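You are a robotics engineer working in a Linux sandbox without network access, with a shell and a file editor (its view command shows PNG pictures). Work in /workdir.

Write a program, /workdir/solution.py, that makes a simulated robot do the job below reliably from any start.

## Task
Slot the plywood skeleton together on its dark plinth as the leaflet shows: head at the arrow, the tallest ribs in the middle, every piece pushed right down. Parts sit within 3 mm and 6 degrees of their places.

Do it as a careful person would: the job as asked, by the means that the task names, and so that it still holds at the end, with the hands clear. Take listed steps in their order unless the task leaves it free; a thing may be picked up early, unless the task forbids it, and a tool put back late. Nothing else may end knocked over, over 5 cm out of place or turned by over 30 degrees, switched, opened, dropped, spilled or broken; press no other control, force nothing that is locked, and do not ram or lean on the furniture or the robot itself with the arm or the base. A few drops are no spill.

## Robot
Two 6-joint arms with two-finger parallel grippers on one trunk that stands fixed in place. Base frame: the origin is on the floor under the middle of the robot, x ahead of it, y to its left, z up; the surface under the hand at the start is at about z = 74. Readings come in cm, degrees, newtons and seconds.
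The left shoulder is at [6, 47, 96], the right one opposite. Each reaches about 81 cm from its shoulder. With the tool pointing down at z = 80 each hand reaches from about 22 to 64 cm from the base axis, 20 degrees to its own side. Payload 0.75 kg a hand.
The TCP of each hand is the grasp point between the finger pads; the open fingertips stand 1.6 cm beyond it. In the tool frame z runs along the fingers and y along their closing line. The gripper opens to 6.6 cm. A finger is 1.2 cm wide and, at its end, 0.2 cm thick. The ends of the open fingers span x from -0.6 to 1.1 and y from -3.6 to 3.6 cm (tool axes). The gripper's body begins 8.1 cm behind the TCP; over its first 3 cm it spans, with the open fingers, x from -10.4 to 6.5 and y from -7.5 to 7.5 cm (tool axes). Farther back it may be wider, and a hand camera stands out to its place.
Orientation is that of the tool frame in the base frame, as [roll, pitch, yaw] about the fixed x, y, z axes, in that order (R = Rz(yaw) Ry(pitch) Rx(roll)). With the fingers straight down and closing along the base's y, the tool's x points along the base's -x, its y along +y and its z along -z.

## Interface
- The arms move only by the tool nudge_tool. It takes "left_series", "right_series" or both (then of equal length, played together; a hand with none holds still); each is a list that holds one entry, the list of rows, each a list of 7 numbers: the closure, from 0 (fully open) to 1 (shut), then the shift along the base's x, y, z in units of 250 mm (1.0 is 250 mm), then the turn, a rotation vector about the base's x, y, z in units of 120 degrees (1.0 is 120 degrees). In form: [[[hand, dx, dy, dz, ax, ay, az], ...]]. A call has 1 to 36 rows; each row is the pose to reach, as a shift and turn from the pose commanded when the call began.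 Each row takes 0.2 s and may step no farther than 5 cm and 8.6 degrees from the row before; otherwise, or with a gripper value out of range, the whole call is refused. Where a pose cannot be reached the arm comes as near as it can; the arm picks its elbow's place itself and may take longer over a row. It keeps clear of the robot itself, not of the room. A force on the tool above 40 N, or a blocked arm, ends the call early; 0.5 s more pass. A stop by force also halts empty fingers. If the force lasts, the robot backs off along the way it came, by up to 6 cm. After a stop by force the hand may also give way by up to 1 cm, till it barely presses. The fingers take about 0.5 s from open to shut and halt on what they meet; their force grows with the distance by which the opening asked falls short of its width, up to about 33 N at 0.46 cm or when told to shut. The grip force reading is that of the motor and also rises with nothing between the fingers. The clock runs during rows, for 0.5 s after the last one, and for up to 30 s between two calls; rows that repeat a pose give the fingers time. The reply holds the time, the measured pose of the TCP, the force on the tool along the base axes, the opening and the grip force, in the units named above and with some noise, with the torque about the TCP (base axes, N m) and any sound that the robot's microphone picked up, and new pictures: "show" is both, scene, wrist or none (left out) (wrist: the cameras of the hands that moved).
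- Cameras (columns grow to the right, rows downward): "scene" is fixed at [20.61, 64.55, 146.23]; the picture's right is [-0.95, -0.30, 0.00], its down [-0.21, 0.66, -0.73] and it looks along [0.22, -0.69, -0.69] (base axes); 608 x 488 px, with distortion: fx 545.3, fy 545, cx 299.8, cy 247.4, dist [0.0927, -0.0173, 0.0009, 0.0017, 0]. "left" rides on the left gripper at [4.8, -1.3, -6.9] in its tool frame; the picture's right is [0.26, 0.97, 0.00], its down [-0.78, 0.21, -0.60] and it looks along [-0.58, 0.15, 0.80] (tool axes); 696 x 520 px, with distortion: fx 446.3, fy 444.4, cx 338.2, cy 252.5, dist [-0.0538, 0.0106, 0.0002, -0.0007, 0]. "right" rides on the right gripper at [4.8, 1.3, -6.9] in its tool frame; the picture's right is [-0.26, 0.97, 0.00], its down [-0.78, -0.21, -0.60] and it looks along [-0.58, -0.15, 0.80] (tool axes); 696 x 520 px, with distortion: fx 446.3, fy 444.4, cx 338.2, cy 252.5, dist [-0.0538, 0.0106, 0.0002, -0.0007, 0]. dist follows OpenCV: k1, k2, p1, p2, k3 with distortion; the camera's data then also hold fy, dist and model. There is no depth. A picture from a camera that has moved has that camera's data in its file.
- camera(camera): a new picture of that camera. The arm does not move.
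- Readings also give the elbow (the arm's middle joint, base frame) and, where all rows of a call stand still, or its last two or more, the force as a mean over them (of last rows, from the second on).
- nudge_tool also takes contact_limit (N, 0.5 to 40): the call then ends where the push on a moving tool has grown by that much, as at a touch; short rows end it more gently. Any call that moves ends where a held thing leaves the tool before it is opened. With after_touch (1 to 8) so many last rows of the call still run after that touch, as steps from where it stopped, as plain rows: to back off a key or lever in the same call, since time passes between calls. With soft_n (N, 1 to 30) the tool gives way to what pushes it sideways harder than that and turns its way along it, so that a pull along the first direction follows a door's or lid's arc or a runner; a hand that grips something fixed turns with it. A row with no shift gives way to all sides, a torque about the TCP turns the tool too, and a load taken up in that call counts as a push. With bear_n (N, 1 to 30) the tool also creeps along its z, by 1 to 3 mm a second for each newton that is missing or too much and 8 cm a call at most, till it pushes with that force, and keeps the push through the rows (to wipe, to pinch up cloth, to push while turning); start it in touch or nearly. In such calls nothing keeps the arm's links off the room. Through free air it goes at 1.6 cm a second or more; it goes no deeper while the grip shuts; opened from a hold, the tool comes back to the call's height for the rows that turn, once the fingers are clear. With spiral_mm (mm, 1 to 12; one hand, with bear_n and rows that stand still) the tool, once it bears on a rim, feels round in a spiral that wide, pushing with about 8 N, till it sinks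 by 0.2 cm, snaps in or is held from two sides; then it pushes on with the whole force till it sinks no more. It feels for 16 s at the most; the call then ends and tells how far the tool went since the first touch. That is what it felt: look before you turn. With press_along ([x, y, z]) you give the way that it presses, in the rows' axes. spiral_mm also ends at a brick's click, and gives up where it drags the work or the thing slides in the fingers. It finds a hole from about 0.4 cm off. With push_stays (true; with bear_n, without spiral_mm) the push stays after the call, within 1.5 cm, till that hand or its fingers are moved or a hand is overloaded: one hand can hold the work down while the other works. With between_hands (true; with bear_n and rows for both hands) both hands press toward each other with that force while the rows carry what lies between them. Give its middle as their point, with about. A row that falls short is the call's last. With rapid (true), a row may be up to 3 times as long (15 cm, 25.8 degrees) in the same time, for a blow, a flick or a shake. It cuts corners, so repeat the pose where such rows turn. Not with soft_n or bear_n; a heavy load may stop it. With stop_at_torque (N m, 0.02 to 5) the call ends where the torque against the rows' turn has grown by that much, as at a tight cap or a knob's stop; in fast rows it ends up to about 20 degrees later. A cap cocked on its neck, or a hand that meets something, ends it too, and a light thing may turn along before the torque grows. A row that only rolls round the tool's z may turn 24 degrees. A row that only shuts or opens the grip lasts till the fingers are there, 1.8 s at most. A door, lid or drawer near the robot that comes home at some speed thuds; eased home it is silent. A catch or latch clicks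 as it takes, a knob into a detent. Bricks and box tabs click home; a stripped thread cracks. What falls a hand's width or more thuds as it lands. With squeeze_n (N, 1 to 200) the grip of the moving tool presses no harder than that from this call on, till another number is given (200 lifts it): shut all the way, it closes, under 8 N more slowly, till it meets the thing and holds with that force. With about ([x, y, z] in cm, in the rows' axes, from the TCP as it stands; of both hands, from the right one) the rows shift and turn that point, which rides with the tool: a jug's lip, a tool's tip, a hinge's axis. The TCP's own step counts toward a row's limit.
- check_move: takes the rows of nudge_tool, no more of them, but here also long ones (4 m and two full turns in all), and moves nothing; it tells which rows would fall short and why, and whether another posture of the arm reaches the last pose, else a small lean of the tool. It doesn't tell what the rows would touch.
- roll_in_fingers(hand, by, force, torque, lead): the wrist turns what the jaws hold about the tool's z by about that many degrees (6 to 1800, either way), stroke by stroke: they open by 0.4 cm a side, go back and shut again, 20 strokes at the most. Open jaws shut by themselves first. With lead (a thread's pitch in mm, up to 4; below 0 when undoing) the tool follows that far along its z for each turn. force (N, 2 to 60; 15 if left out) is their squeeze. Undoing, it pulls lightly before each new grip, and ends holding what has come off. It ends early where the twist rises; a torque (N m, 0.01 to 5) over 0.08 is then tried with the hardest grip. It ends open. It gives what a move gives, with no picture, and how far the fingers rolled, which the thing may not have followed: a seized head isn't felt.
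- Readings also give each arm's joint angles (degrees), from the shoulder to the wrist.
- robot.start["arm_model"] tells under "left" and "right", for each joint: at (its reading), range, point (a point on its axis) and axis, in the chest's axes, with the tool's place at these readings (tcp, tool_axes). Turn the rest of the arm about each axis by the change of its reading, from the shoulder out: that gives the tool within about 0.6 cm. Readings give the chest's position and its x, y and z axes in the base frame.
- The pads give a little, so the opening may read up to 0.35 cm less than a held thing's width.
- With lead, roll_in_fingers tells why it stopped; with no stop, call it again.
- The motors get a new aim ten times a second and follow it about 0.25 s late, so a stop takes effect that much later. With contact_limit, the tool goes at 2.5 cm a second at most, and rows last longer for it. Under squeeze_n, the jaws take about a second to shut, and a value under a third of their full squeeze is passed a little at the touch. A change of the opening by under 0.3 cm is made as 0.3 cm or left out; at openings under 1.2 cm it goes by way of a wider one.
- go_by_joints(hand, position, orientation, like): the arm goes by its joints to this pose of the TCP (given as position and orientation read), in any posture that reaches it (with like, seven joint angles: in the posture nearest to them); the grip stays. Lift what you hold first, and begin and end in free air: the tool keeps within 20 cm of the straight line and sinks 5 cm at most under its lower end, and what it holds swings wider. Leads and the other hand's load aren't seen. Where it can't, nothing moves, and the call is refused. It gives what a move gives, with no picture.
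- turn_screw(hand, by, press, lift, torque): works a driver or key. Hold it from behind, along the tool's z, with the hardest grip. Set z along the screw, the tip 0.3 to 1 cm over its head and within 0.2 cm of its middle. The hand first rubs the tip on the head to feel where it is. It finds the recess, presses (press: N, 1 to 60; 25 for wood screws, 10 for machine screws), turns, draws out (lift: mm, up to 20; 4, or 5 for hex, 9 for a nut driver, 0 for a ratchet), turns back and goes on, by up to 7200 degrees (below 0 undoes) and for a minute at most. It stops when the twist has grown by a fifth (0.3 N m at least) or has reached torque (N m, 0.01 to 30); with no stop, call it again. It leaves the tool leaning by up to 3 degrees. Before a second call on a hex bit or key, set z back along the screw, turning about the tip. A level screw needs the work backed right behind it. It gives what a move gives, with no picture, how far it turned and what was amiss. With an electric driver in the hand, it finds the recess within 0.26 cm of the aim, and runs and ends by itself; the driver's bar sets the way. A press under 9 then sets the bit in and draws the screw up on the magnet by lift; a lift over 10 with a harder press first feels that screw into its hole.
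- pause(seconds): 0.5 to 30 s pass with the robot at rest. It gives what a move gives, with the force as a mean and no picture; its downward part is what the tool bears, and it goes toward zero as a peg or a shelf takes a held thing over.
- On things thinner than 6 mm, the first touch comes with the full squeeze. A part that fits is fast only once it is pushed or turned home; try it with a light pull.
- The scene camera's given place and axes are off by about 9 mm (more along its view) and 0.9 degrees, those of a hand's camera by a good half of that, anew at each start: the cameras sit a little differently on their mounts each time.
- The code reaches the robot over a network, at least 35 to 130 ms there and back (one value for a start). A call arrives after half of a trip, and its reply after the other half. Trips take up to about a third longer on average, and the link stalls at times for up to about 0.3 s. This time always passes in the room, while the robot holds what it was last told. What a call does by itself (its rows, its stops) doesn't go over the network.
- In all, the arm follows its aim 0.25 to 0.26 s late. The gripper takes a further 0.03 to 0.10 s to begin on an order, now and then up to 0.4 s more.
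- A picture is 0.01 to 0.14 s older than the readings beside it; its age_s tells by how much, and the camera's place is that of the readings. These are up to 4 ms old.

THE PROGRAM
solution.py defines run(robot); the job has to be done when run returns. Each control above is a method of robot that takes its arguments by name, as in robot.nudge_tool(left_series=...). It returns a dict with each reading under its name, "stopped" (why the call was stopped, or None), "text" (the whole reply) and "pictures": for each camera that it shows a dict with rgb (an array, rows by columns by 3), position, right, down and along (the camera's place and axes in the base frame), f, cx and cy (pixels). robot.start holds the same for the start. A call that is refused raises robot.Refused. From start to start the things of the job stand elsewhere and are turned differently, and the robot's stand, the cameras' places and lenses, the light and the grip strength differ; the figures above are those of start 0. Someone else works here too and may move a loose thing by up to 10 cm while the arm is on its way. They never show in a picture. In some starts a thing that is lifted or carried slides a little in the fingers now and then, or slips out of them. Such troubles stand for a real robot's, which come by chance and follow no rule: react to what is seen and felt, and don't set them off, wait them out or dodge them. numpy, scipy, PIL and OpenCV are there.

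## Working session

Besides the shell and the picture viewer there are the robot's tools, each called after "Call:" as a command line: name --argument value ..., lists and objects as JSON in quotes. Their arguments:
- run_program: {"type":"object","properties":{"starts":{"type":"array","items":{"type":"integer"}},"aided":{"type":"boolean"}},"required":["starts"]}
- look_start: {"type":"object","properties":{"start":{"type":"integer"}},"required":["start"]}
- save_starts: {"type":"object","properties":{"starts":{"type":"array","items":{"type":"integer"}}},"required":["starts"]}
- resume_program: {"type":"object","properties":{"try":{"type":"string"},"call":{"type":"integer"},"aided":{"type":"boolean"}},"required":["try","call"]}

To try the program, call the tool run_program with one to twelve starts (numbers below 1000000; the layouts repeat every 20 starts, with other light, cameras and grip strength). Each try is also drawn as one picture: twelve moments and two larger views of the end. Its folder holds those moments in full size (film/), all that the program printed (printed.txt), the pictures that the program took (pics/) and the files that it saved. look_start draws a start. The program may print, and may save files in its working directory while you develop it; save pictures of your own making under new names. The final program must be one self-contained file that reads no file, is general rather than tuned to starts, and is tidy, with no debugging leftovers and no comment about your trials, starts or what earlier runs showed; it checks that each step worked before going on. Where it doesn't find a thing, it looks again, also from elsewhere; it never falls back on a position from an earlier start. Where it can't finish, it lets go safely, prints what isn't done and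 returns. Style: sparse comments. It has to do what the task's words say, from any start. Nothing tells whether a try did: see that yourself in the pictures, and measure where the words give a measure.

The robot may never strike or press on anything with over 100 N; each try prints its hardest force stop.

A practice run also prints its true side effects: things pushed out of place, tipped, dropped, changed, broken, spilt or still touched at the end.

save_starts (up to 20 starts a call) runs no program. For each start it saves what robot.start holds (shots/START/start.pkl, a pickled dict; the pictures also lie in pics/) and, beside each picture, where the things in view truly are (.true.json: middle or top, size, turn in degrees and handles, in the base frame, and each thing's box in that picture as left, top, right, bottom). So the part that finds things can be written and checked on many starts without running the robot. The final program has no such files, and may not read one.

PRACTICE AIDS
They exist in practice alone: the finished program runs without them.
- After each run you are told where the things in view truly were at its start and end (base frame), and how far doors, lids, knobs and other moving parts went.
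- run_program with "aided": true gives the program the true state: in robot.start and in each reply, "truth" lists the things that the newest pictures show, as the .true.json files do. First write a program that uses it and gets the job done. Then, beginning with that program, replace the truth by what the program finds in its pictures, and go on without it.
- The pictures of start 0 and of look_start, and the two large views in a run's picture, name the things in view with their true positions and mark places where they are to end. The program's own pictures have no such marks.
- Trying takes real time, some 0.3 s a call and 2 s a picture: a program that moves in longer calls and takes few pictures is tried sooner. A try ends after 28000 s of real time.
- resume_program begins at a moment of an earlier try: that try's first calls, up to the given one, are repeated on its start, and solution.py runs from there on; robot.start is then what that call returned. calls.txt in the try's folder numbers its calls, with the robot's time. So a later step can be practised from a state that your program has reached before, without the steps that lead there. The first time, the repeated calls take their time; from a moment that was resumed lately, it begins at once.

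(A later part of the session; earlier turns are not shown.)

```bash
cd /workdir && cat src/d_world.py src/e_arm.py
```

```text
# ---------------------------------------------------------------- what is known

class Body:
    """A thing whose pose is known, relative to its parent, up to a twist in the filter's state."""

    def __init__(self, world, name, shape=None):
        self.world, self.name, self.shape = world, name, shape
        self.slot = world.allot(np.zeros(6))
        self.parent, self.base = None, np.eye(4)

    def local(self):
        return self.base @ twist(self.world.x[self.slot])

    def pose(self):
        return self.parent.pose() @ self.local() if self.parent else self.local()

    def jacobian(self):
        J = self.parent.jacobian() if self.parent else np.zeros((6, len(self.world.x)))
        J[:, self.slot] += adjoint(self.pose())
        return J

    def attach(self, parent, local, sigma, frame=np.eye(4)):
        world = self.world
        self.parent, self.base = parent, local
        world.x[self.slot] = world.P[self.slot] = world.P[:, self.slot] = 0
        self.loosen(sigma, frame)
        return self

    def loosen(self, sigma, frame=np.eye(4)):
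        A = adjoint(frame) * sigma
        self.world.P[self.slot, self.slot] += A @ A.T

    def offset(self, forebear):
        return np.eye(4) if self is forebear else self.parent.offset(forebear) @ self.local()

    def root(self):
        return self.parent.root() if isinstance(self.parent, Body) and self.parent.shape else self

    def family(self):
        return [self] + [kin for body in self.world.bodies if body.parent is self for kin in body.family()]


def without_swell(G, weight, bare):
    """The weighted rows, less what a blur that swells or shrinks the outline could explain."""
    rim = weight * bare
    return G * weight[:, None] - np.outer(rim, rim @ G) / (rim.sum() + 1 / 0.2 ** 2)


class World:
    def __init__(self, robot):
        self.robot, self.reply = robot, robot.start
        self.x, self.P = np.zeros(0), np.zeros((0, 0))
        self.table = Body(self, 'table').attach(None, shift(z=74), (0, 0, 0.5, 0.05, 0.05, 0))
        self.arms = [Arm(self, 'left'), Arm(self, 'right')]
        self.bodies = []

    def allot(self, sigma):
        n = len(self.x)
        self.x, self.P = np.r_[self.x, 0 * sigma], np.pad(self.P, (0, len(sigma)))
        self.P[n:, n:] = np.diag(np.square(sigma))
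        return slice(n, len(self.x))

    def add(self, name, shape):
        self.bodies.append(Body(self, name, shape))
        return self.bodies[-1]

    def known(self):
        return [body for body in self.bodies if body.parent and body.root().parent]

    def other(self, arm):
        return self.arms[arm is self.arms[0]]

    def snapshot(self):
        return self.x.copy(), self.P.copy(), [(body.parent, body.base) for body in self.bodies]

    def restore(self, snapshot):
        self.x, self.P = snapshot[0].copy(), snapshot[1].copy()
        for body, link in zip(self.bodies, snapshot[2]):
            body.parent, body.base = link

    def read(self, reply):
        self.reply = reply
        for arm in self.arms:
            arm.read(reply)

    def look(self, arm, picture=None):
        view = View(picture or self.robot.camera(camera=arm.side)['pictures'][arm.side])
        view.arm, view.reply, arm.view = arm, self.reply, view
        arm.mount_found = arm.mount_found or self.find_mount(view)
        self.draw(view, [])
        view.free = cv2.erode(np.uint8(view.item < 0), np.ones((13, 13))) > 0
        return view

    def draw(self, view, bodies):
        to_camera = inv(view.arm.camera.pose())
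        items = [(body.shape, body.pose()) for body in bodies]
        items += view.arm.pieces() + self.other(view.arm).pieces()
        view.render([(shape, to_camera @ T) for shape, T in items])

    def relative(self, body, other):
        """How the state moves the body against the other one, along the body's axes."""
        return adjoint(inv(body.pose())) @ (body.jacobian() - other.jacobian())

    def observe(self, view, bodies, least=0.5):
        """Fits the bodies one after another; gives for each the share of its edges that were found."""
        scene, drawn, shares = self.known(), None, {}

        def samples(body):
            nonlocal drawn
            to_camera = inv(view.arm.camera.pose())
            marks = np.array([apply(to_camera @ b.pose(), b.shape.points[::9]).mean(0) for b in scene])
            marks = np.r_[view.pixels(marks) * (marks[:, 2:] > 3), view.pixels(apply(to_camera @ body.pose(), body.shape.points))]
            if drawn is None or abs(marks[:len(scene)] - drawn[0]).max() > 1.2 or \
                    (drawn[2] is body and abs(marks[len(scene):] - drawn[1])[view.inside(drawn[1])].max(initial=0) > 1.2):
                self.draw(view, scene)
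                drawn = marks[:len(scene)], marks[len(scene):], body
            elif drawn[2] is not body:
                drawn = drawn[0], marks[len(scene):], body
            return view.samples(body.shape, to_camera @ body.pose(), scene.index(body))

        for body in bodies:
            shares[body] = self.track(view, body, body.shape.colour, samples, least)
        return shares

    def evidence(self, view, body, shape, local=np.eye(4)):
        """How many of the shape's edge points show and how many are missing, if it stood there in the body's place."""
        to_camera = inv(view.arm.camera.pose())
        items = [(shape, body.pose() @ local)] + [(b.shape, b.pose()) for b in self.known() if b is not body]
        items = [(shape, to_camera @ T) for shape, T in items + view.arm.pieces() + self.other(view.arm).pieces()]
        view.render(items)
        P, N, _ = view.samples(*items[0], 0)
        if not len(P):
            return np.zeros(2)
        found, weight = view.edges(view.pixels(apply(items[0][1], P)), N, 2)
        return np.bincount((abs(found) > 1.2) | (weight < 0.3), minlength=2)

    def track(self, view, body, colour, samples, least):
        """One update of the filter. Gives None if too little shows, and 0 if it does not fit."""
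        camera, start = view.arm.camera, self.x.copy()
        P, N, bare = samples(body)
        if len(P) < 14:
            return None
        H = self.relative(body, camera)
        spread = H @ self.P @ H.T + 1e-8 * np.eye(6)
        guess = view.search(colour, P, N, bare, inv(camera.pose()) @ body.pose(), spread)
        self.x = start + self.P @ H.T @ np.linalg.solve(spread, guess)
        wide = norm(view.motion(P, inv(camera.pose()) @ body.pose())[1] @ guess, axis=1).max() > 8
        for reach in (8, 5, 3, 2) if wide else (4, 2):
            P, N, bare = samples(body)
            if len(P) < 14:
                self.x = start
                return None
            u, G = view.motion(P, inv(camera.pose()) @ body.pose())
            G = (G * N[..., None]).sum(1)
            found, weight = view.edges(u, N, reach)
            if colour in ('wood', 'black'):
                weight = weight * view.at(view.colours[colour], u + (found[:, None] - 2.5) * N)
            H = self.relative(body, camera)
            spread, done, step = H @ self.P @ H.T, H @ (self.x - start), np.zeros(6)
            for width in np.geomspace(reach * 0.7, max(0.6, reach / 5), 5):
                w = weight / (1 + ((found - G @ step) / width) ** 2) ** 2 / 0.3 ** 2 / max(1, len(P) / 40)
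                weighted = without_swell(G, w, bare).T
                information = weighted @ G
                gain = np.linalg.inv(np.eye(6) + information @ spread)
                pull = gain @ (weighted @ found + information @ done)
                step = spread @ pull - done
            self.x = start + self.P @ H.T @ pull
        share = np.mean((abs(found - G @ step) < 0.9) & (weight > 0.3))
        surprise = pull @ spread @ pull
        if share < min(least + 0.008 * surprise, 0.9) or surprise > 40:
            self.x = start
            return 0.0
        self.P -= self.P @ H.T @ gain @ information @ H @ self.P
        self.P = (self.P + self.P.T) / 2
        return share

    def find_mount(self, view):
        """Finds the camera's place on its hand from the outline of the fingers."""
        arm = view.arm

        def samples(_):
            M, P, N = inv(arm.camera.local()), [], []
            for side, shape in zip((1, -1), arm.fingers):
                apart = np.array([0, side * arm.gap / 2, 0])
                middle = view.pixels(apply(M, apart + (-0.1, 0.3 * side, -1.2)))
                for (a, b), count in zip(shape.rim + apart, (30, 8, 30)):
                    ua, ub = view.pixels(apply(M, [a, b]))
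                    normal = (ub - ua)[::-1] * (1, -1) / norm(ub - ua)
                    P += list(np.linspace(a, b, count + 4)[2:-2])
                    N += [normal * np.sign(normal @ (ua - middle))] * count
            P, N = np.array(P), np.array(N)
            shown = view.inside(view.pixels(apply(M, P)), 8)
            return P[shown], N[shown], np.ones(shown.sum(), bool)

        return self.track(view, arm, 'black', samples, 0.45)


# ---------------------------------------------------------------- arms

JOINTS = [0, 1, 3, 4, 5, 6]
TIPS = shift(0.39, 0, 1.52)
DOWN = turn(y=180)
WRIST = (-0.39, 0, -21.5)
OPEN, EMPTY, LONGEST = 6.6, 0.2, 59.3
WANDER = np.array([0.07, 0.07, 0.07, 0.17, 0.17, 0.17])
AIM = np.array([0.05, 0.05, 0.12, 0.15, 0.15, 0.05])
IN_HAND = np.array([0.15, 0.05, 0.15, 1.5, 2.5, 1.8])


class Arm:
    """Poses are those of the hand's frame (between the fingertips), as the filter believes them."""

    def __init__(self, world, side):
        self.world, self.side, self.sign = world, side, 1 if side == 'left' else -1
        start = world.robot.start
        model, chest = start['arm_model'][side], np.array(start['chest position'])
        self.zero, self.range = np.array(model['at'])[JOINTS], np.array(model['range'])[JOINTS]
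        self.pivots, axes = np.array(model['point'])[JOINTS] + chest, np.array(model['axis'])[JOINTS]
        self.axes = axes / norm(axes, axis=1)[:, None]
        self.tool = pose(model['tcp'] + chest, Rotation.from_matrix(np.transpose(model['tool_axes'])).as_matrix())
        self.errors = world.allot(np.array([2, 2, 2, 2, 2, 2, 0, 1, 1.5, 1.5, 1.5, 0.0]))
        self.wander = world.allot(WANDER)
        self.q, self.opening, self.mount_found, self.failed = self.zero, OPEN, False, []
        self.read(start)
        self.home, self.aim, self.aim_doubt = self.q, self.q + 0.75 * self.friction(self.q)[0], np.diag(AIM ** 2)
        picture = start['pictures'][side]
        given = pose(picture['position'], np.c_[picture['right'], picture['down'], picture['along']])
        mount = inv(self.reading @ TIPS) @ given
        mount = pose((4.4, -1.26 * self.sign, -8.435), Rotation.from_matrix(mount[:3, :3]).as_matrix())
        self.camera = Body(world, 'camera').attach(self, mount, (0.4, 0.4, 0.65, 0.4, 0.4, 0.4))
        self.fingers, self.palm = [finger(1), finger(-1)], palm(self.sign)

    def chain(self, q):
        """The tool's pose, and each joint's axis and a point on it."""
        R, t, axes, pivots = np.eye(3), np.zeros(3), [], []
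        for axis, pivot, angle in zip(self.axes, self.pivots, q - self.zero):
            axes.append(R @ axis)
            pivots.append(R @ pivot + t)
            step = rot(axis * angle)
            t, R = t + R @ (pivot - step @ pivot), R @ step
        return pose(t, R) @ self.tool, np.array(axes), np.array(pivots)

    @staticmethod
    def levers(axes, pivots, point):
        return (axes[:, 0] * (point[1] - pivots[:, 1]) - axes[:, 1] * (point[0] - pivots[:, 0])) / 40

    def hand(self, q):
        T, axes, pivots = self.chain(q)
        errors, levers = self.world.x[self.errors], self.levers(axes, pivots, T[:3, 3])
        T, axes, pivots = self.chain(q + errors[:6] - errors[6:] * levers)
        return T @ TIPS @ twist(self.world.x[self.wander]), axes, pivots, levers

    def pose(self):
        key = self.q.tobytes() + self.world.x[self.errors.start:self.wander.stop].tobytes()
        if key != getattr(self, 'key', None):
            self.key, self.posed = key, self.hand(self.q)
        return self.posed[0].copy()

    def jacobian(self):
        J = np.zeros((6, len(self.world.x)))
        J[:, self.wander] = adjoint(self.pose())
        _, axes, pivots, levers = self.posed
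        screws = np.c_[np.cross(pivots, axes) * RAD, axes].T
        J[:, self.errors] = np.c_[screws, -screws * levers]
        return J

    def pieces(self, T=None, gap=None):
        T, gap = self.pose() if T is None else T, self.gap if gap is None else gap
        return [(self.palm, T)] + [(shape, T @ shift(y=side * gap / 2)) for side, shape in zip((1, -1), self.fingers)]

    def load(self):
        return next((body for body in self.world.bodies if body.parent is self), None)

    def hold(self, part, local):
        part.attach(self, local, IN_HAND, inv(local))

    def cloud(self, gap=None, loaded=True):
        """Points on the hand and on what it holds, in the hand's frame."""
        items = self.pieces(np.eye(4), gap) + [(body.shape, body.local()) for body in [self.load()] if body and loaded]
        return np.vstack([apply(T, shape.points) for shape, T in items])

    def links(self, q):
        pivots = self.hand(q)[2]
        return np.r_[np.linspace(pivots[1], pivots[2], 10), np.linspace(pivots[2], pivots[4], 12)]

    def stretch(self, T):
        return norm(apply(T, WRIST) - self.pivots[1])

    def reach(self, T, margin=1.0):
        """Joint angles that reach the pose with something to spare, or None."""
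        if not 22 < self.stretch(T) < LONGEST + 2.5:
            return None
        q, miss = self.solve(T, self.home)
        shoulder, wrist = self.chain(q)[2][[1, 4]]
        spare = min((q - self.range[:, 0]).min(), (self.range[:, 1] - q).min(), q[4] - 12, wrist[0] - 1,
                    4 + 4 * (LONGEST - norm(wrist - shoulder)))
        return q if miss < 0.1 and spare > 4 * margin else None

    def solve(self, goal, q, model=None):
        """Joint angles for the pose, starting from q, and by how much they miss it."""
        weights = np.array([1, 1, 1, 0.35, 0.35, 0.35])
        for _ in range(40):
            T, axes, pivots = (model or self.hand)(q)[:3]
            miss = offset(T, goal) * weights
            J = np.c_[np.cross(axes, T[:3, 3] - pivots) * RAD, axes].T * weights[:, None]
            step = np.linalg.solve(J.T @ J + 2e-4 * np.eye(6), J.T @ miss)
            q, before = np.clip(q + step / max(1, abs(step).max() / 20), *self.range.T), q
            if abs(q - before).max() < 0.01:
                break
        return q, norm(miss)

    def read(self, reply):
        turned = Rotation.from_euler('xyz', reply[self.side + '_orientation'], degrees=True)
        self.reading = pose(reply[self.side + '_position'], turned.as_matrix())
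        self.gap = reply[self.side + '_finger_gap']
        self.force = np.array(reply[self.side + '_contact_force'])
        q = self.solve(self.reading, np.array(reply[self.side + '_joint angles'])[JOINTS], self.chain)[0]
        world, kept = self.world, np.exp(-(norm(q - self.q) + 0.2) / 40)
        world.x[self.wander] *= kept
        world.P[self.wander] *= kept
        world.P[:, self.wander] *= kept
        world.P[self.wander, self.wander] += np.diag((1 - kept ** 2) * WANDER ** 2)
        self.q = q

    def friction(self, q):
        """The aim that holds each joint against its weight, and the further aim that sets it moving."""
        T, axes, pivots = self.chain(q)
        lever = self.levers(axes, pivots, 0.6 * T[:3, 3] + 0.4 * pivots[4])
        return lever * (0, 1.15, 0.45, 1.3, 0.7, 0), (0.16, 0.3, 0.35, 0.1, 0.2, 0.19) + abs(lever) * (0, 0.68, 0.1, 0.45, 0.3, 0)

    def aim_for(self, q, ways):
        weight, slack = self.friction(q)
        return q + weight + ways * slack

    def learn_aim(self, ways):
        """Rows are steps from a commanded pose that no reading tells; a free move sharpens the guess of it."""
        T, axes, pivots = self.chain(self.q)
        joints = np.linalg.pinv(np.c_[np.cross(axes, T[:3, 3] - pivots) * RAD, axes @ T[:3, :3]].T)
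        H = joints * abs(ways)[:, None]
        gain = self.aim_doubt @ H.T @ np.linalg.inv(H @ self.aim_doubt @ H.T + 0.3 ** 2 * np.eye(6))
        self.aim = self.aim - joints @ gain @ np.clip(self.aim - self.aim_for(self.q, ways), -2, 2)
        self.aim_doubt = self.aim_doubt - gain @ H @ self.aim_doubt

    def play(self, aims, **options):
        """Sends joint aims as rows."""
        poses, before = [], self.chain(self.aim)[0]
        for aim in aims:
            T = self.chain(aim)[0]
            d = offset(before, T)
            count = int(max(norm(d[:3]) / 4.8, norm(d[3:]) / 8.3)) + 1
            poses += [moved(before, d * (i + 1) / count) for i in range(count)]
            before = T
        before = self.chain(self.aim)[0]
        for part in np.array_split(poses, (len(poses) + 35) // 36):
            rows = [[1 - self.opening / OPEN, *(offset(before, T) / np.repeat((25, 120), 3)).tolist()] for T in part]
            try:
                reply = self.world.robot.nudge_tool(**{self.side + '_series': [rows]}, **options)
            except self.world.robot.Refused as refusal:
                raise Trouble(f'a move of the {self.side} arm was refused: {refusal}')
            self.world.read(reply)
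            before = part[-1]
            if reply['stopped']:
                for arm in self.world.arms:
                    arm.aim, arm.aim_doubt = arm.q, np.diag(AIM ** 2)
                raise Trouble(f'the {self.side} arm was {reply["stopped"]}')
            if 'out of reach' in reply['text']:
                self.aim, self.aim_doubt = self.aim_for(self.q, 0), np.diag((8 * AIM) ** 2)
                raise Trouble(f'the {self.side} arm fell short')
        self.aim = aims[-1]
        if (part := self.load()) and self.gap < EMPTY:
            part.parent = None
            raise Trouble(f'the {part.name} slipped out of the fingers')

    def glide(self, path):
        """Moves through close joint angles, taking up each joint's slack where it turns round."""
        start = before = mark = self.q
        ways, aims = np.zeros(6), []
        for q in path:
            going = abs(q - mark) > 0.045
            turned = going & (np.sign(q - mark) != ways)
            ways, mark = np.where(going, np.sign(q - mark), ways), np.where(going, q, mark)
            if not aims and len(path) > 1 and turned[1:3].any():
                aims.append(self.aim_for(before, 0.8 * ways))
            aims.append(self.aim_for(q, ways))
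            before = q
        self.play(aims + aims[-1:] * int(norm(before - start) > 4))
        return ways

    def follow(self, poses):
        path = [self.q]
        for T in poses:
            path.append(self.solve(T, path[-1])[0])
        self.glide(path[1:])

    def move(self, goal, step=1.0):
        here = self.pose()
        d = offset(here, goal)
        count = max(int(max(norm(d[:3]), norm(d[3:]) / 3) / step + 0.99), 1)
        self.follow([moved(here, d * (i + 1) / count) for i in range(count)])

    def miss(self, goal, point=(0, 0, 0)):
        return norm(offset(self.pose() @ pose(point), goal @ pose(point)) * (1, 1, 0.4, 0.06, 0.06, 0.06))

    def settle(self, goal, within, point=(0, 0, 0), tries=5):
        """Moves until that point of the hand is within the distance of its goal."""
        for _ in range(tries):
            if self.miss(goal, point) < within:
                break
            self.move(goal)

    def jaws(self, opening, squeeze=200):
        """As the fingers open from a hold, the arm stops pushing."""
        aim = self.aim_for(self.q, 0) if opening and not self.opening else self.aim
        self.opening = float(np.clip(opening, 0, OPEN))
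        self.play([aim] * 2, squeeze_n=squeeze)

    def open(self):
        if self.gap < OPEN - 0.5:
            self.jaws(OPEN)


def hand_at(p, yaw, tilt):
    """Fingers down, then tilted to point toward the heading `yaw`; the camera trails on the near side."""
    return pose(p) @ turn(z=yaw) @ turn(y=-tilt) @ DOWN
```

```bash
cd /workdir && cat src/g_room.py src/h_plan.py
```

```text
# ---------------------------------------------------------------- ways through the room

class Room:
    """What an arm has to keep clear of."""

    def __init__(self, arm, without=(), alone=False, moved=()):
        world, other = arm.world, arm.world.other(arm)
        poses = {body: body.pose() for body in world.known() if body.parent is not arm and body not in without}
        poses.update(moved)
        things = [(body.shape, T) for body, T in poses.items()] + [(TRUNK, np.eye(4))]
        self.things = [(shape, inv(T)) for shape, T in things]
        corners = [apply(T, np.vstack([face for face, _ in shape.faces])) for shape, T in things]
        self.boxes = np.array([(c.min(0), c.max(0)) for c in corners]).reshape(-1, 2, 3)
        self.floor = world.table.pose()[2, 3]
        self.top = max([self.floor + 13] + [c[:, 2].max() for c, (s, _) in zip(corners, things) if s.colour == 'wood'])
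        self.arm, self.others = arm, []
        if not alone:
            self.avoid(other, [other.q])

    def avoid(self, other, postures, thickness=2.5, cloud=None):
        cloud = other.cloud() if cloud is None else cloud
        hands = np.vstack([apply(other.hand(q)[0], cloud) for q in postures])
        links = np.vstack([other.links(q) for q in postures])
        self.others = [(cKDTree(hands), thickness), (cKDTree(links), 4.5 + thickness)]

    def apart(self, q):
        """How far the arm's links keep from the other arm, and its wrist from the robot's chest."""
        links = self.arm.links(q)
        return min([links[-1, 0] - 2] + [tree.query(links)[0].min() - thickness - 4.5 for tree, thickness in self.others])

    def admits(self, T, spare=0):
        """Whether the arm reaches the pose with its links clear of the other arm."""
        return (q := self.arm.reach(T)) is not None and self.apart(q) > spare

    def clearance(self, points, within=4.0):
        least = min(within, points[:, 2].min() - self.floor)
        near = ((self.boxes[:, 0] < points.max(0) + least) & (self.boxes[:, 1] > points.min(0) - least)).all(1)
        for i in np.flatnonzero(near):
            low, high = self.boxes[i]
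            close = points[((points > low - max(least, 0)) & (points < high + max(least, 0))).all(1)]
            if len(close):
                least = min(least, self.things[i][0].distance(apply(self.things[i][1], close), max(least, 0.01)))
        for tree, thickness in self.others:
            least = min(least, tree.query(points[::2], distance_upper_bound=within + thickness)[0].min() - thickness)
        return least


def within_reach(arm, T, allowed=0.0):
    """The pose, drawn toward the shoulder if it lies too far out."""
    way = apply(T, WRIST) - arm.pivots[1]
    far = np.sqrt(max(max(LONGEST - 1.5, allowed) ** 2 - way[2] ** 2, 100))
    return pose(way * (1, 1, 0) * min(far / norm(way[:2]) - 1, 0)) @ T


def climb(arm, room, cloud, q, start):
    """The least room on a way up from q, and its postures. It sets out by steps of `start` and swerves for room."""
    def step(x, y):
        way = shift(x, y) @ pose(start if len(postures) < 4 else (0, 0, 2.5))
        after = arm.solve(within_reach(arm, way @ T, arm.stretch(T)), postures[-1])[0]
        free = [room.clearance(apply(arm.hand(q)[0], cloud), 2.4) for q in ((postures[-1] + after) / 2, after)]
        return min(free[0] + 0.2 * free[1], 1.2 * free[1]) - 0.1 * np.hypot(x, y), min(free), after

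    postures, least = [q], 2.4
    while apply(T := arm.hand(postures[-1])[0], cloud)[:, 2].min() < room.top + 7 and len(postures) < 12 and least > -0.3:
        steps = [step(0, 0)]
        steps += [step(x, y) for x, y in ((0.7, 0), (-0.7, 0), (0, 0.7), (0, -0.7)) if steps[0][1] < 2.3]
        _, free, after = max(steps, key=lambda item: item[0])
        postures, least = postures + [after], min(least, free)
    return least, postures


def way_up(arm, room, cloud, q):
    """The climb from q, aslant if there is no room straight up, and how low the hand reaches in each posture."""
    climbs = [climb(arm, room, cloud, q, (0, 0, 2.5))]
    if climbs[0][0] < min(0.8, room.clearance(apply(arm.hand(q)[0], cloud))):
        climbs += [climb(arm, room, cloud, q, rot((0, 0, yaw)) @ (2, 0, 1.3)) for yaw in range(0, 360, 30)]
    postures = max(climbs, key=lambda item: item[0])[1]
    return postures, np.array([apply(arm.hand(q)[0], cloud)[:, 2].min() for q in postures])


def routes(arm, end, room, cloud):
    """Lists of postures from here to the end, the better ones first. A load is carried as low as may be."""
    distance = norm(offset(arm.pose(), arm.hand(end)[0]) * (1, 1, 0.3, 0.2, 0.2, 0.2))
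    if distance < 10:
        yield [arm.q, end]
    climbs, random = [way_up(arm, room, cloud, q) for q in (arm.q, end)], np.random.default_rng(0)

    def up_to(level):
        return [postures[:1 + (bottoms < level).sum()] for postures, bottoms in climbs]

    low = np.arange(max(bottoms[0] for _, bottoms in climbs) - 0.5, room.top + 7, 2.5)
    for level in [*low[:9 * bool(arm.load())], room.top + 2, room.top + 6, *low]:
        out, back = up_to(level)
        yield out + back[::-1]
    for _ in range(40):
        ends, aside = up_to(room.top + random.uniform(-8, 8)), pose(random.normal((-6, 8 * arm.sign, 2), (7, 7, 3)))
        middle = [arm.solve(within_reach(arm, aside @ arm.hand(way[-1])[0]), way[-1])[0] for way in ends]
        yield ends[0] + middle + ends[1][::-1]


def paced(arm, corners, room, cloud, margins, wanted):
    """Rows of joint angles through the corners, shorter where things are near; None if the way is not free."""
    marks = np.array([apply(arm.hand(q)[0], box((0, 6), (0, 6), (0, -20))) for q in corners])
    lengths = np.maximum(norm(np.diff(marks, axis=0), axis=2).max(1), abs(np.diff(corners, axis=0)).max(1) / 2.2)
    along = np.r_[0, np.cumsum(lengths + 1e-6)]
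    path, s, step = [], 0, 0.8
    while s < along[-1]:
        s = min(s + step, along[-1])
        path.append(np.array([np.interp(s, along, angles) for angles in np.transpose(corners)]))
        free = min(room.clearance(apply(arm.hand(path[-1])[0], cloud)), room.apart(path[-1]))
        if free < min(wanted, margins[0] - 0.25 + 0.1 * s, margins[1] - 0.25 + 0.1 * (along[-1] - s)):
            return None
        step = min(np.clip(free, 0.8, 3.4), step + 0.7, 0.8 + 0.4 * (along[-1] - s))
    return path


def free_way(arm, goal, thickness=2.5):
    end, other = arm.reach(goal, 0.3), arm.world.other(arm)
    if end is None:
        raise Trouble(f'the {arm.side} arm cannot reach there')
    room, cloud = Room(arm, alone=True), arm.cloud()
    room.avoid(other, [other.q], thickness)
    margins = [min(room.clearance(apply(T, cloud)), room.apart(q)) for T, q in ((arm.pose(), arm.q), (goal, end))]
    for wanted, give in ((1.8, 0), (0.65, 0.3)):
        for corners in routes(arm, end, room, cloud):
            if path := paced(arm, corners, room, cloud, np.subtract(margins, give), wanted):
                return path


def travel(arm, goal):
    if not (path := free_way(arm, goal) or free_way(arm, goal, 1.3)):
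        raise Trouble(f'the {arm.side} arm finds no free way')
    arm.learn_aim(arm.glide(path))


def first_free(arm, poses, room, cloud, wanted):
    for T in (T if arm.stretch(T) < LONGEST + 2.5 and arm.reach(T) is not None else within_reach(arm, T) for T in poses):
        if room.clearance(apply(T, cloud)) > wanted and arm.reach(T) is not None:
            return T
    raise Trouble(f'the {arm.side} arm finds no room there')


def park(arm):
    """Sends the arm off to the side; the other one goes first if it bars the way."""
    def rest(mover):
        return hand_at((30, 34 * mover.sign, 103), -25 * mover.sign, 5)

    for mover in (arm, arm.world.other(arm)):
        if min(arm.miss(rest(arm)), mover.miss(rest(mover))) > 3 and (path := free_way(mover, rest(mover))):
            mover.glide(path)
    if arm.miss(rest(arm)) > 3:
        travel(arm, rest(arm))


def make_way(arm, poses):
    """Sends the other arm off if it stands near the way through these poses."""
    room, cloud = Room(arm, arm.world.bodies), arm.cloud()
    postures = [arm.q] + [arm.solve(within_reach(arm, raised(T, h)), arm.home)[0] for T in poses for h in (10, 0)]
    passed = [q for a, b in zip(postures, postures[1:]) for q in np.linspace(a, b, 5)[1:]]
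    if min(min(room.clearance(apply(arm.hand(q)[0], cloud), 2), room.apart(q)) for q in passed) < 2:
        park(arm.world.other(arm))


def looking_at(arm, point, yaw, dip, distance):
    """The hand's pose that shows the point a little below the open fingers."""
    camera = pose(point) @ turn(z=yaw) @ turn(y=90 + dip) @ shift(z=-distance) @ turn(y=-7) @ turn(z=90)
    return camera @ inv(arm.camera.local())


def vantages(arm, frame, subjects, keep_off=(), unlike=()):
    """Free poses from which the camera measures the subjects at the frame, above all along its y; the best first.

    The other hand is to pass the poses `keep_off`, and is taken to stand at the first of them.
    """
    world, other, point = arm.world, arm.world.other(arm), frame[:3, 3]
    room, cloud, scene = Room(arm), arm.cloud(), world.known()
    room.avoid(other, [other.q] + [other.solve(T, other.q)[0] for T in keep_off])
    ground = room.boxes[[shape.colour in ('grey', 'brown', 'wood') for shape, _ in room.things], :, 1]
    way = point - arm.pivots[1]
    ahead, options = np.arctan2(way[1], way[0]) / RAD, []

    def free(T):
        P = apply(T, cloud)
        unknown = (P[:, 1] < ground.min()) | (P[:, 1] > ground.max())
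        return P[unknown, 2].min(initial=999) > room.floor + 13 and room.clearance(P, 2.1) > 2 and room.admits(T, 2)

    for asides, dips in ((range(-60, 61, 20), (28, 42, 58)), (range(-50, 51, 20), (21, 35, 50))):
        for aside, dip in itertools.product(asides, dips) if len(options) < 6 else ():
            poses = (looking_at(arm, point, ahead + aside, dip, distance) for distance in (15, 18, 22, 27, 33, 40))
            options += itertools.islice(filter(free, poses), 1)
    stand = next(iter(keep_off), other.pose())
    poses = [stand @ body.local() if body.parent is other else body.pose() for body in scene]
    items = [(body.shape, T) for body, T in zip(scene, poses)] + other.pieces(stand)
    wooden = np.array([shape.colour == 'wood' for shape, _ in items] + [False] * 4)

    def doubt(T):
        to_camera, view, total = inv(T @ arm.camera.local()), arm.view, 0
        view.render([(shape, to_camera @ M) for shape, M in items + arm.pieces(T)])
        for group in subjects:
            information = np.diag(np.repeat((10.0, 0.2), 3))
            for i in map(scene.index, group):
                P, N, bare = view.samples(items[i][0], to_camera @ poses[i], i, real=False)
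                if len(P) >= 20:
                    u, G = view.motion(apply(inv(frame) @ poses[i], P), to_camera @ frame)
                    G, weight = (G * N[..., None]).sum(1), np.where(wooden[view.at(view.item, u + 2 * N)], 0.2, 1)
                    information += without_swell(G, weight * 4 / max(1, len(P) / 100), bare).T @ G
            total += np.diag(np.linalg.inv(information)) @ (0.4, 1, 0.4, 0.001, 0.001, 0.001)
        eye = inv(to_camera @ frame)[:3, 3]
        edge_on = ramp(abs(eye[1]) / norm(eye), 0.3, 0.12)
        return total * (1 + 2 * edge_on) * 3 ** sum(norm(offset(T, old)[3:]) < 25 for old in unlike)

    return sorted(options, key=doubt)


def take_vantage(arm, poses):
    """Goes to the first of the poses that has a free way, and gives it."""
    for T in poses[:4]:
        if path := free_way(arm, T) or free_way(arm, T, 1.3):
            arm.learn_aim(arm.glide(path))
            arm.open()
            return [T]
    return []


# ---------------------------------------------------------------- places and grips

LEAN = 10


class Place:
    """Where a piece is to sit on a base. It first meets something `lead` above that, near its point `seat`."""

    def __init__(self, name, base, nominal, seat, lead, supports=()):
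        self.name, self.base, self.nominal, self.lead, self.supports = name, base, nominal, lead, supports
        self.seat, self.part = np.array([0, 0, seat]), None
        self.overhangs = bool(supports) and abs(nominal[0, 3]) > 9
        self.play = 2.0 if base.name != 'plinth' else 0.0
        self.slant = (0, 0) if supports else (-0.28, LEAN)

    def pose(self):
        shifts = []
        for support in self.supports:
            joint = apply(inv(support.nominal) @ self.nominal, self.seat) * (1, 0, 1)
            shifts.append(apply(support.part.offset(self.base), joint) - apply(support.nominal, joint))
        return self.base.pose() @ pose(np.mean(shifts or [np.zeros(3)], 0)) @ self.nominal

    def side(self, arm):
        T = self.pose()
        return np.sign(T[:3, 1] @ (arm.pivots[1] - T[:3, 3]))

    def above(self, side, lift, aside=0.0, lean=0.0):
        """The piece's pose on its way in, shifted and leaning toward that side."""
        return self.pose() @ shift(0, side * aside, lift) @ about((0, side * PLY / 2, 0), turn(x=-side * lean))

    def fill(self, part):
        """Takes the piece to sit here. From the backbone on, the skeleton's pieces go with one another."""
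        parent = self.supports[0].part if len(self.supports) == 1 else self.base
        along = shift(np.clip(self.error(part)[0], -self.play, self.play))
        self.part = part.attach(parent, inv(parent.pose()) @ self.pose() @ along, SEATED * 1.5, pose(self.seat))
        for legs in self.supports if len(self.supports) == 2 else ():
            legs.part.attach(part, inv(part.pose()) @ legs.part.pose(), SEATED, shift(z=5.5))

    def vacate(self):
        for body in self.part.family()[::-1]:
            body.attach(self.base, body.offset(self.base), SEATED)
        self.part = None

    def error(self, part):
        return untwist(about(-self.seat, inv(self.pose()) @ part.pose()))

    def takes(self, part):
        error = self.error(part)
        across = np.hypot(max(abs(error[0]) - self.play, 0), error[1])
        return abs(error[2]) < 0.3 and across < 0.35 and abs(error[3:]).max() < 7 + 2 * self.play


def leaflet_steps(base):
    def across(name, x, z, seat, lead, supports=()):
        return Place(name, base, shift(x, 0, z) @ turn(z=90), seat, lead, supports)

    legs = [across('pair of legs', x, 0.5, 0, 0.9) for x in (-9, 9)]
    spine = [Place('backbone', base, shift(z=5), 1, 2.6, legs)]
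    ribs = [[across(name, way * x, 4, 3.6, 2.8, spine) for way in (-1, 1)] for name, x in zip(RIBS, (1, 3, 5, 7))]
    tails = [across('tail bone', x, z, 1.5, 2.8, spine) for x, z in ((14, 4.2), (11.6, 5.2))]
    neck = [across('neck crosspiece', -13.4, 7.2, 1.4, 2.4, spine)]
    skulls = [Place('skull half', base, shift(-13.4, y, 7.6), 1.4, 2.4, neck) for y in (-1.4, 1.4)]
    return [legs, spine, *ribs, tails[:1], tails[1:], neck, skulls]


def free_grooves(part, racks):
    middle = (part.shape.outline[:, 0].max() + part.shape.outline[:, 0].min()) / 2
    places = []
    for rack in racks:
        shape = rack.shape
        taken = [body.local()[1, 3] for body in part.world.bodies if body.parent is rack and body is not part]
        places += [Place(part.name, rack, shift(0, y, shape.floor) @ turn(z=yaw) @ shift(-middle), 0, shape.top - shape.floor)
                   for y in shape.grooves if all(abs(y - other) > 1 for other in taken)
                   for yaw in (0, 180)[:1 + (part.name not in SYMMETRIC)]]
    return sorted(places, key=lambda place: abs(place.pose()[1, 3]))


# Spots to grip, in the piece's plane: x, z, the width across its edges (0: by its faces) and a cost.
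SPOTS = {name: [(1.5, 3.6, 0, 0.8), (0, height - 1.3, 0, 1)] +
         [(0, max(height - 3.5, 6.4), 1.42, 0), (0, height - 1.7, 1.35, 0.7)] * (height > 8) for name, height in RIBS.items()}
SPOTS.update({'pair of legs': [(0, 4.2, 0, 0), (1.8, 4.2, 0, 0.6)],
              'backbone': [(x, 2.05, 0, (x / 6) ** 2) for x in (0, 2, -2, 4, -4, 6, -6)],
              'tail bone': [(0, 3.1, 0, 0), (1.1, 1, 0, 0.8)],
              'neck crosspiece': [(0, 1.4, 5, 3), (1.5, 1.2, 0, 0), (0, 2, 0, 3)],
              'skull half': [(-1.3, 2, 0, 0), (-0.3, 2.7, 0, 0.6), (-2.9, 1.9, 0, 1.5), (0.9, 2, 0, 3)]})
# Spots to pinch a lying piece across its edges: the same, and the slope of the closing line.
PINCHES = {name: [(0, 1.8, 5.6, 0.3, 0), (0, min(height - 1, 6.4), 1.42, 0, 0)] for name, height in RIBS.items()}
PINCHES.update({'pair of legs': [(3.25, 2.35, 1.5, 0, 6), (2.1, 4.4, 2.3, 1, 55)],
                'backbone': [(x, 1.8, 3.6, abs(x) / 6, 90) for x in range(-8, 9, 2)],
                'tail bone': [(0, 1.3, 4.2, 0, 0), (0.15, 1.45, 3.4, 1, -37)],
                'neck crosspiece': [(0, 1.7, 5, 0, 0)],
                'skull half': [(-1.05, 1.76, 3.52, 0, 90)]})


class Grip:
    """The hand's pose in the piece's frame, and the side from which it comes.

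    A leaning hand turns the piece square to its pads.
    """

    def __init__(self, held, width, cost, lean=0, away=(0, 0, 1)):
        self.held, self.local, self.width, self.cost, self.away = held, held @ turn(x=lean), width, cost, np.array(away)
        self.opening, self.release = min(width + 1.3, OPEN), width + 0.65

    def backed(self, distance):
        return pose(self.away * distance) @ self.local


def present_grip(arm):
    return Grip(inv(arm.load().local()), arm.gap, 0)


def upright_grips(name):
    leans = range(-25, 26, 5) if name == 'backbone' else (0,)
    for (x, z, width, cost), yaw, tilt, lean in itertools.product(SPOTS[name], (0, 180), range(-40, 61, 5), leans):
        for side in (1, -1) if name in SYMMETRIC and x else (1,):
            held = hand_at((side * x, 0, z), yaw + 90 * (width > 0), tilt)
            yield Grip(held, width or PLY, cost + (tilt / 45) ** 2 + 0.7 * (tilt < 0) + (lean / 7) ** 2, lean)


def loose_grips(name):
    """Grips from all sides. A pinch reaches a little past the far face, so that the tips come down on the table."""
    spots = [(*spot, 0) for spot in SPOTS[name] if not spot[2]] + PINCHES[name]
    for (x, z, width, cost, slope), yaw, tilt in itertools.product(spots, (0, 180), range(-180, 180, 15)):
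        for side in (1, -1) if name in SYMMETRIC and x else (1,):
            held = shift(side * x, 0, z) @ turn(y=-side * slope) @ hand_at((0, 0, 0), yaw + 90 * (width > 0), tilt)
            held[1, 3] = np.sign(held[1, 2]) * (0.55 - 0.5 * abs(held[1, 0])) * (width > 0)
            yield Grip(held, width or PLY, min(cost, 1), away=-held[:3, 2])


class Move:
    """One arm takes a piece with a grip and brings it to a place, perhaps turned round."""

    def __init__(self, arm, part, grip, place, flip, cost):
        self.arm, self.part, self.grip, self.place, self.flip, self.cost = arm, part, grip, place, flip, cost


def grudge(arm, part, grip):
    """A cost for what this arm has lately tried in vain."""
    return sum(0.3 + 0.7 * (norm(offset(old.grip.held, grip.held) * np.repeat((1, 0.08), 3)) < 1)
               for old in arm.failed[-5:] if old.part.name == part.name)


def best_move(arm, part, start, places, grips, room=None):
    """The cheapest way for the arm to bring the piece to one of the places, from the start pose or from its hand."""
    flips = [np.eye(4)] + [turn(z=180)] * (part.name in SYMMETRIC)
    targets = [(place, flip, [place.pose() @ flip, place.above(place.side(arm), place.lead + 1.2, *place.slant) @ flip])
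               for place in places for flip in flips]
    options = []
    for grip in grips:
        first = [start @ grip.backed(h) for h in (0, 2.5) if start is not None]
        far, basic = max(map(arm.stretch, first), default=0), grip.cost + grudge(arm, part, grip)
        for place, flip, target in targets if far < LONGEST + 2 else ():
            second = [T @ grip.held for T in target]
            stretch = max(far, *map(arm.stretch, second))
            way = second[0][:3, 3] - arm.pivots[1]
            easy = hand_at(way, np.arctan2(way[1], way[0]) / RAD, 20)
            if stretch < LONGEST + 2:
                twisted = max(norm(offset(easy, T)[3:]) for T in first[:1] + second[:1])
                cost = basic + ramp(stretch, 54, 62) ** 2 * 1.5 + (twisted / 130) ** 2
                options.append((Move(arm, part, grip, place, flip, cost), first, second))
    empty, best, seen = Room(arm, [part], alone=True), None, {}
    room = room or Room(arm, alone=True, moved={part: start} if start is not None else {})
    for move, first, second in sorted(options, key=lambda option: option[0].cost):
        limit = best.cost if best else 16
        if move.cost > limit:
            break
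        if move.grip not in seen:
            cloud = arm.cloud(move.grip.opening, False)
            free = min((room.clearance(apply(T, cloud), 0.6) for T in first), default=0.6)
            seen[move.grip] = free if free > 0.2 and all(room.admits(T) for T in first) else -1
        free = seen[move.grip]
        if free > 0.2:
            cloud = np.vstack([arm.cloud(gap, False) for gap in (move.grip.width, move.grip.release)])
            free = min(free, *(empty.clearance(apply(T, cloud), 0.6) for T in second))
        move.cost += 2 * (0.6 - free) + 10 * max(0.25 - free, 0)
        if free > -0.15 and move.cost < limit and all(empty.admits(T) for T in second):
            best = move
    return best


def plan(world, parts, places, racks):
    """The moves that bring one of the pieces to one of the places, by way of a free groove if need be."""
    def direct(part, start):
        moves = (best_move(arm, part, start, places, upright_grips(part.name)) for arm in world.arms)
        return [move for move in moves if move]

    plans = [[move] for part in parts for move in direct(part, part.pose())]
    for part in parts if min([moves[0].cost for moves in plans], default=9) > 2.8 else ():
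        for groove in free_grooves(part, racks)[:6]:
            for last in direct(part, groove.pose()):
                first = best_move(world.other(last.arm), part, part.pose(), [groove], upright_grips(part.name))
                plans += [[first, last]] if first else []
    return min(plans, key=lambda moves: sum(move.cost + 1 for move in moves), default=[])


def best_offer(giver, part, grip, choices, enough=8):
    """A pose in which to hold the piece out, and the other arm's move from there to one of the lists of places."""
    taker, local, random = giver.world.other(giver), inv(grip.held), np.random.default_rng(len(giver.failed))
    offers = [hand_at(random.normal((36, 0, 99), (3, 4, 2)), -giver.sign * yaw, tilt) @ turn(z=roll)
              for yaw, tilt, roll in random.uniform((20, 15, -180), (140, 75, 180), (500, 3))]
    offers.sort(key=lambda T: (T @ local)[:3, 2] @ (0, giver.sign, -1.2))
    own, hand, found = Room(giver, [part], alone=True), giver.cloud(grip.width, False), []
    cloud = np.r_[hand, apply(local, part.shape.points)]
    offers = (T for T in offers if own.clearance(apply(T, cloud)) > 3 and own.admits(T) and own.admits(T @ shift(z=-5)))
    for T in itertools.islice(offers, 5 * enough):
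        room = Room(taker, alone=True, moved={part: T @ local})
        room.avoid(giver, [giver.reach(T)], 0.4, hand)
        for detour, places in enumerate(choices):
            if move := best_move(taker, part, T @ local, places, upright_grips(part.name), room):
                move.cost += 2 * detour
                found.append((T, move))
        if len(found) >= enough * len(choices):
            break
    return min(found, key=lambda offer: offer[1].cost, default=None)


def best_lift(part, choices):
    """The cheapest way to pick up a fallen piece as it lies, such that it can be handed over."""
    moves, best = [], (99, None)
    for arm in part.world.arms:
        room = Room(arm, alone=True)
        for grip in loose_grips(part.name):
            poses = [part.pose() @ grip.backed(h) for h in (0.7, 2.5, 5)]
            if (steep := -poses[0][2, 2]) > 0.55 and all(map(room.admits, poses)):
                free = min(room.clearance(apply(T, arm.cloud(grip.opening)), 0.4) for T in poses)
                cost = grip.cost + grudge(arm, part, grip) + 4 * (1.4 - steep - free) + ramp(arm.stretch(poses[1]), 54, 62)
                moves += [Move(arm, part, grip, None, None, cost)] if free > 0.12 else []
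    for move in sorted(moves, key=lambda move: move.cost)[:16]:
        if move.cost < best[0] and (offer := best_offer(move.arm, part, move.grip, choices, 2)):
            best = min(best, (move.cost + 0.3 * offer[1].cost, move), key=lambda item: item[0])
    return best[1]
```

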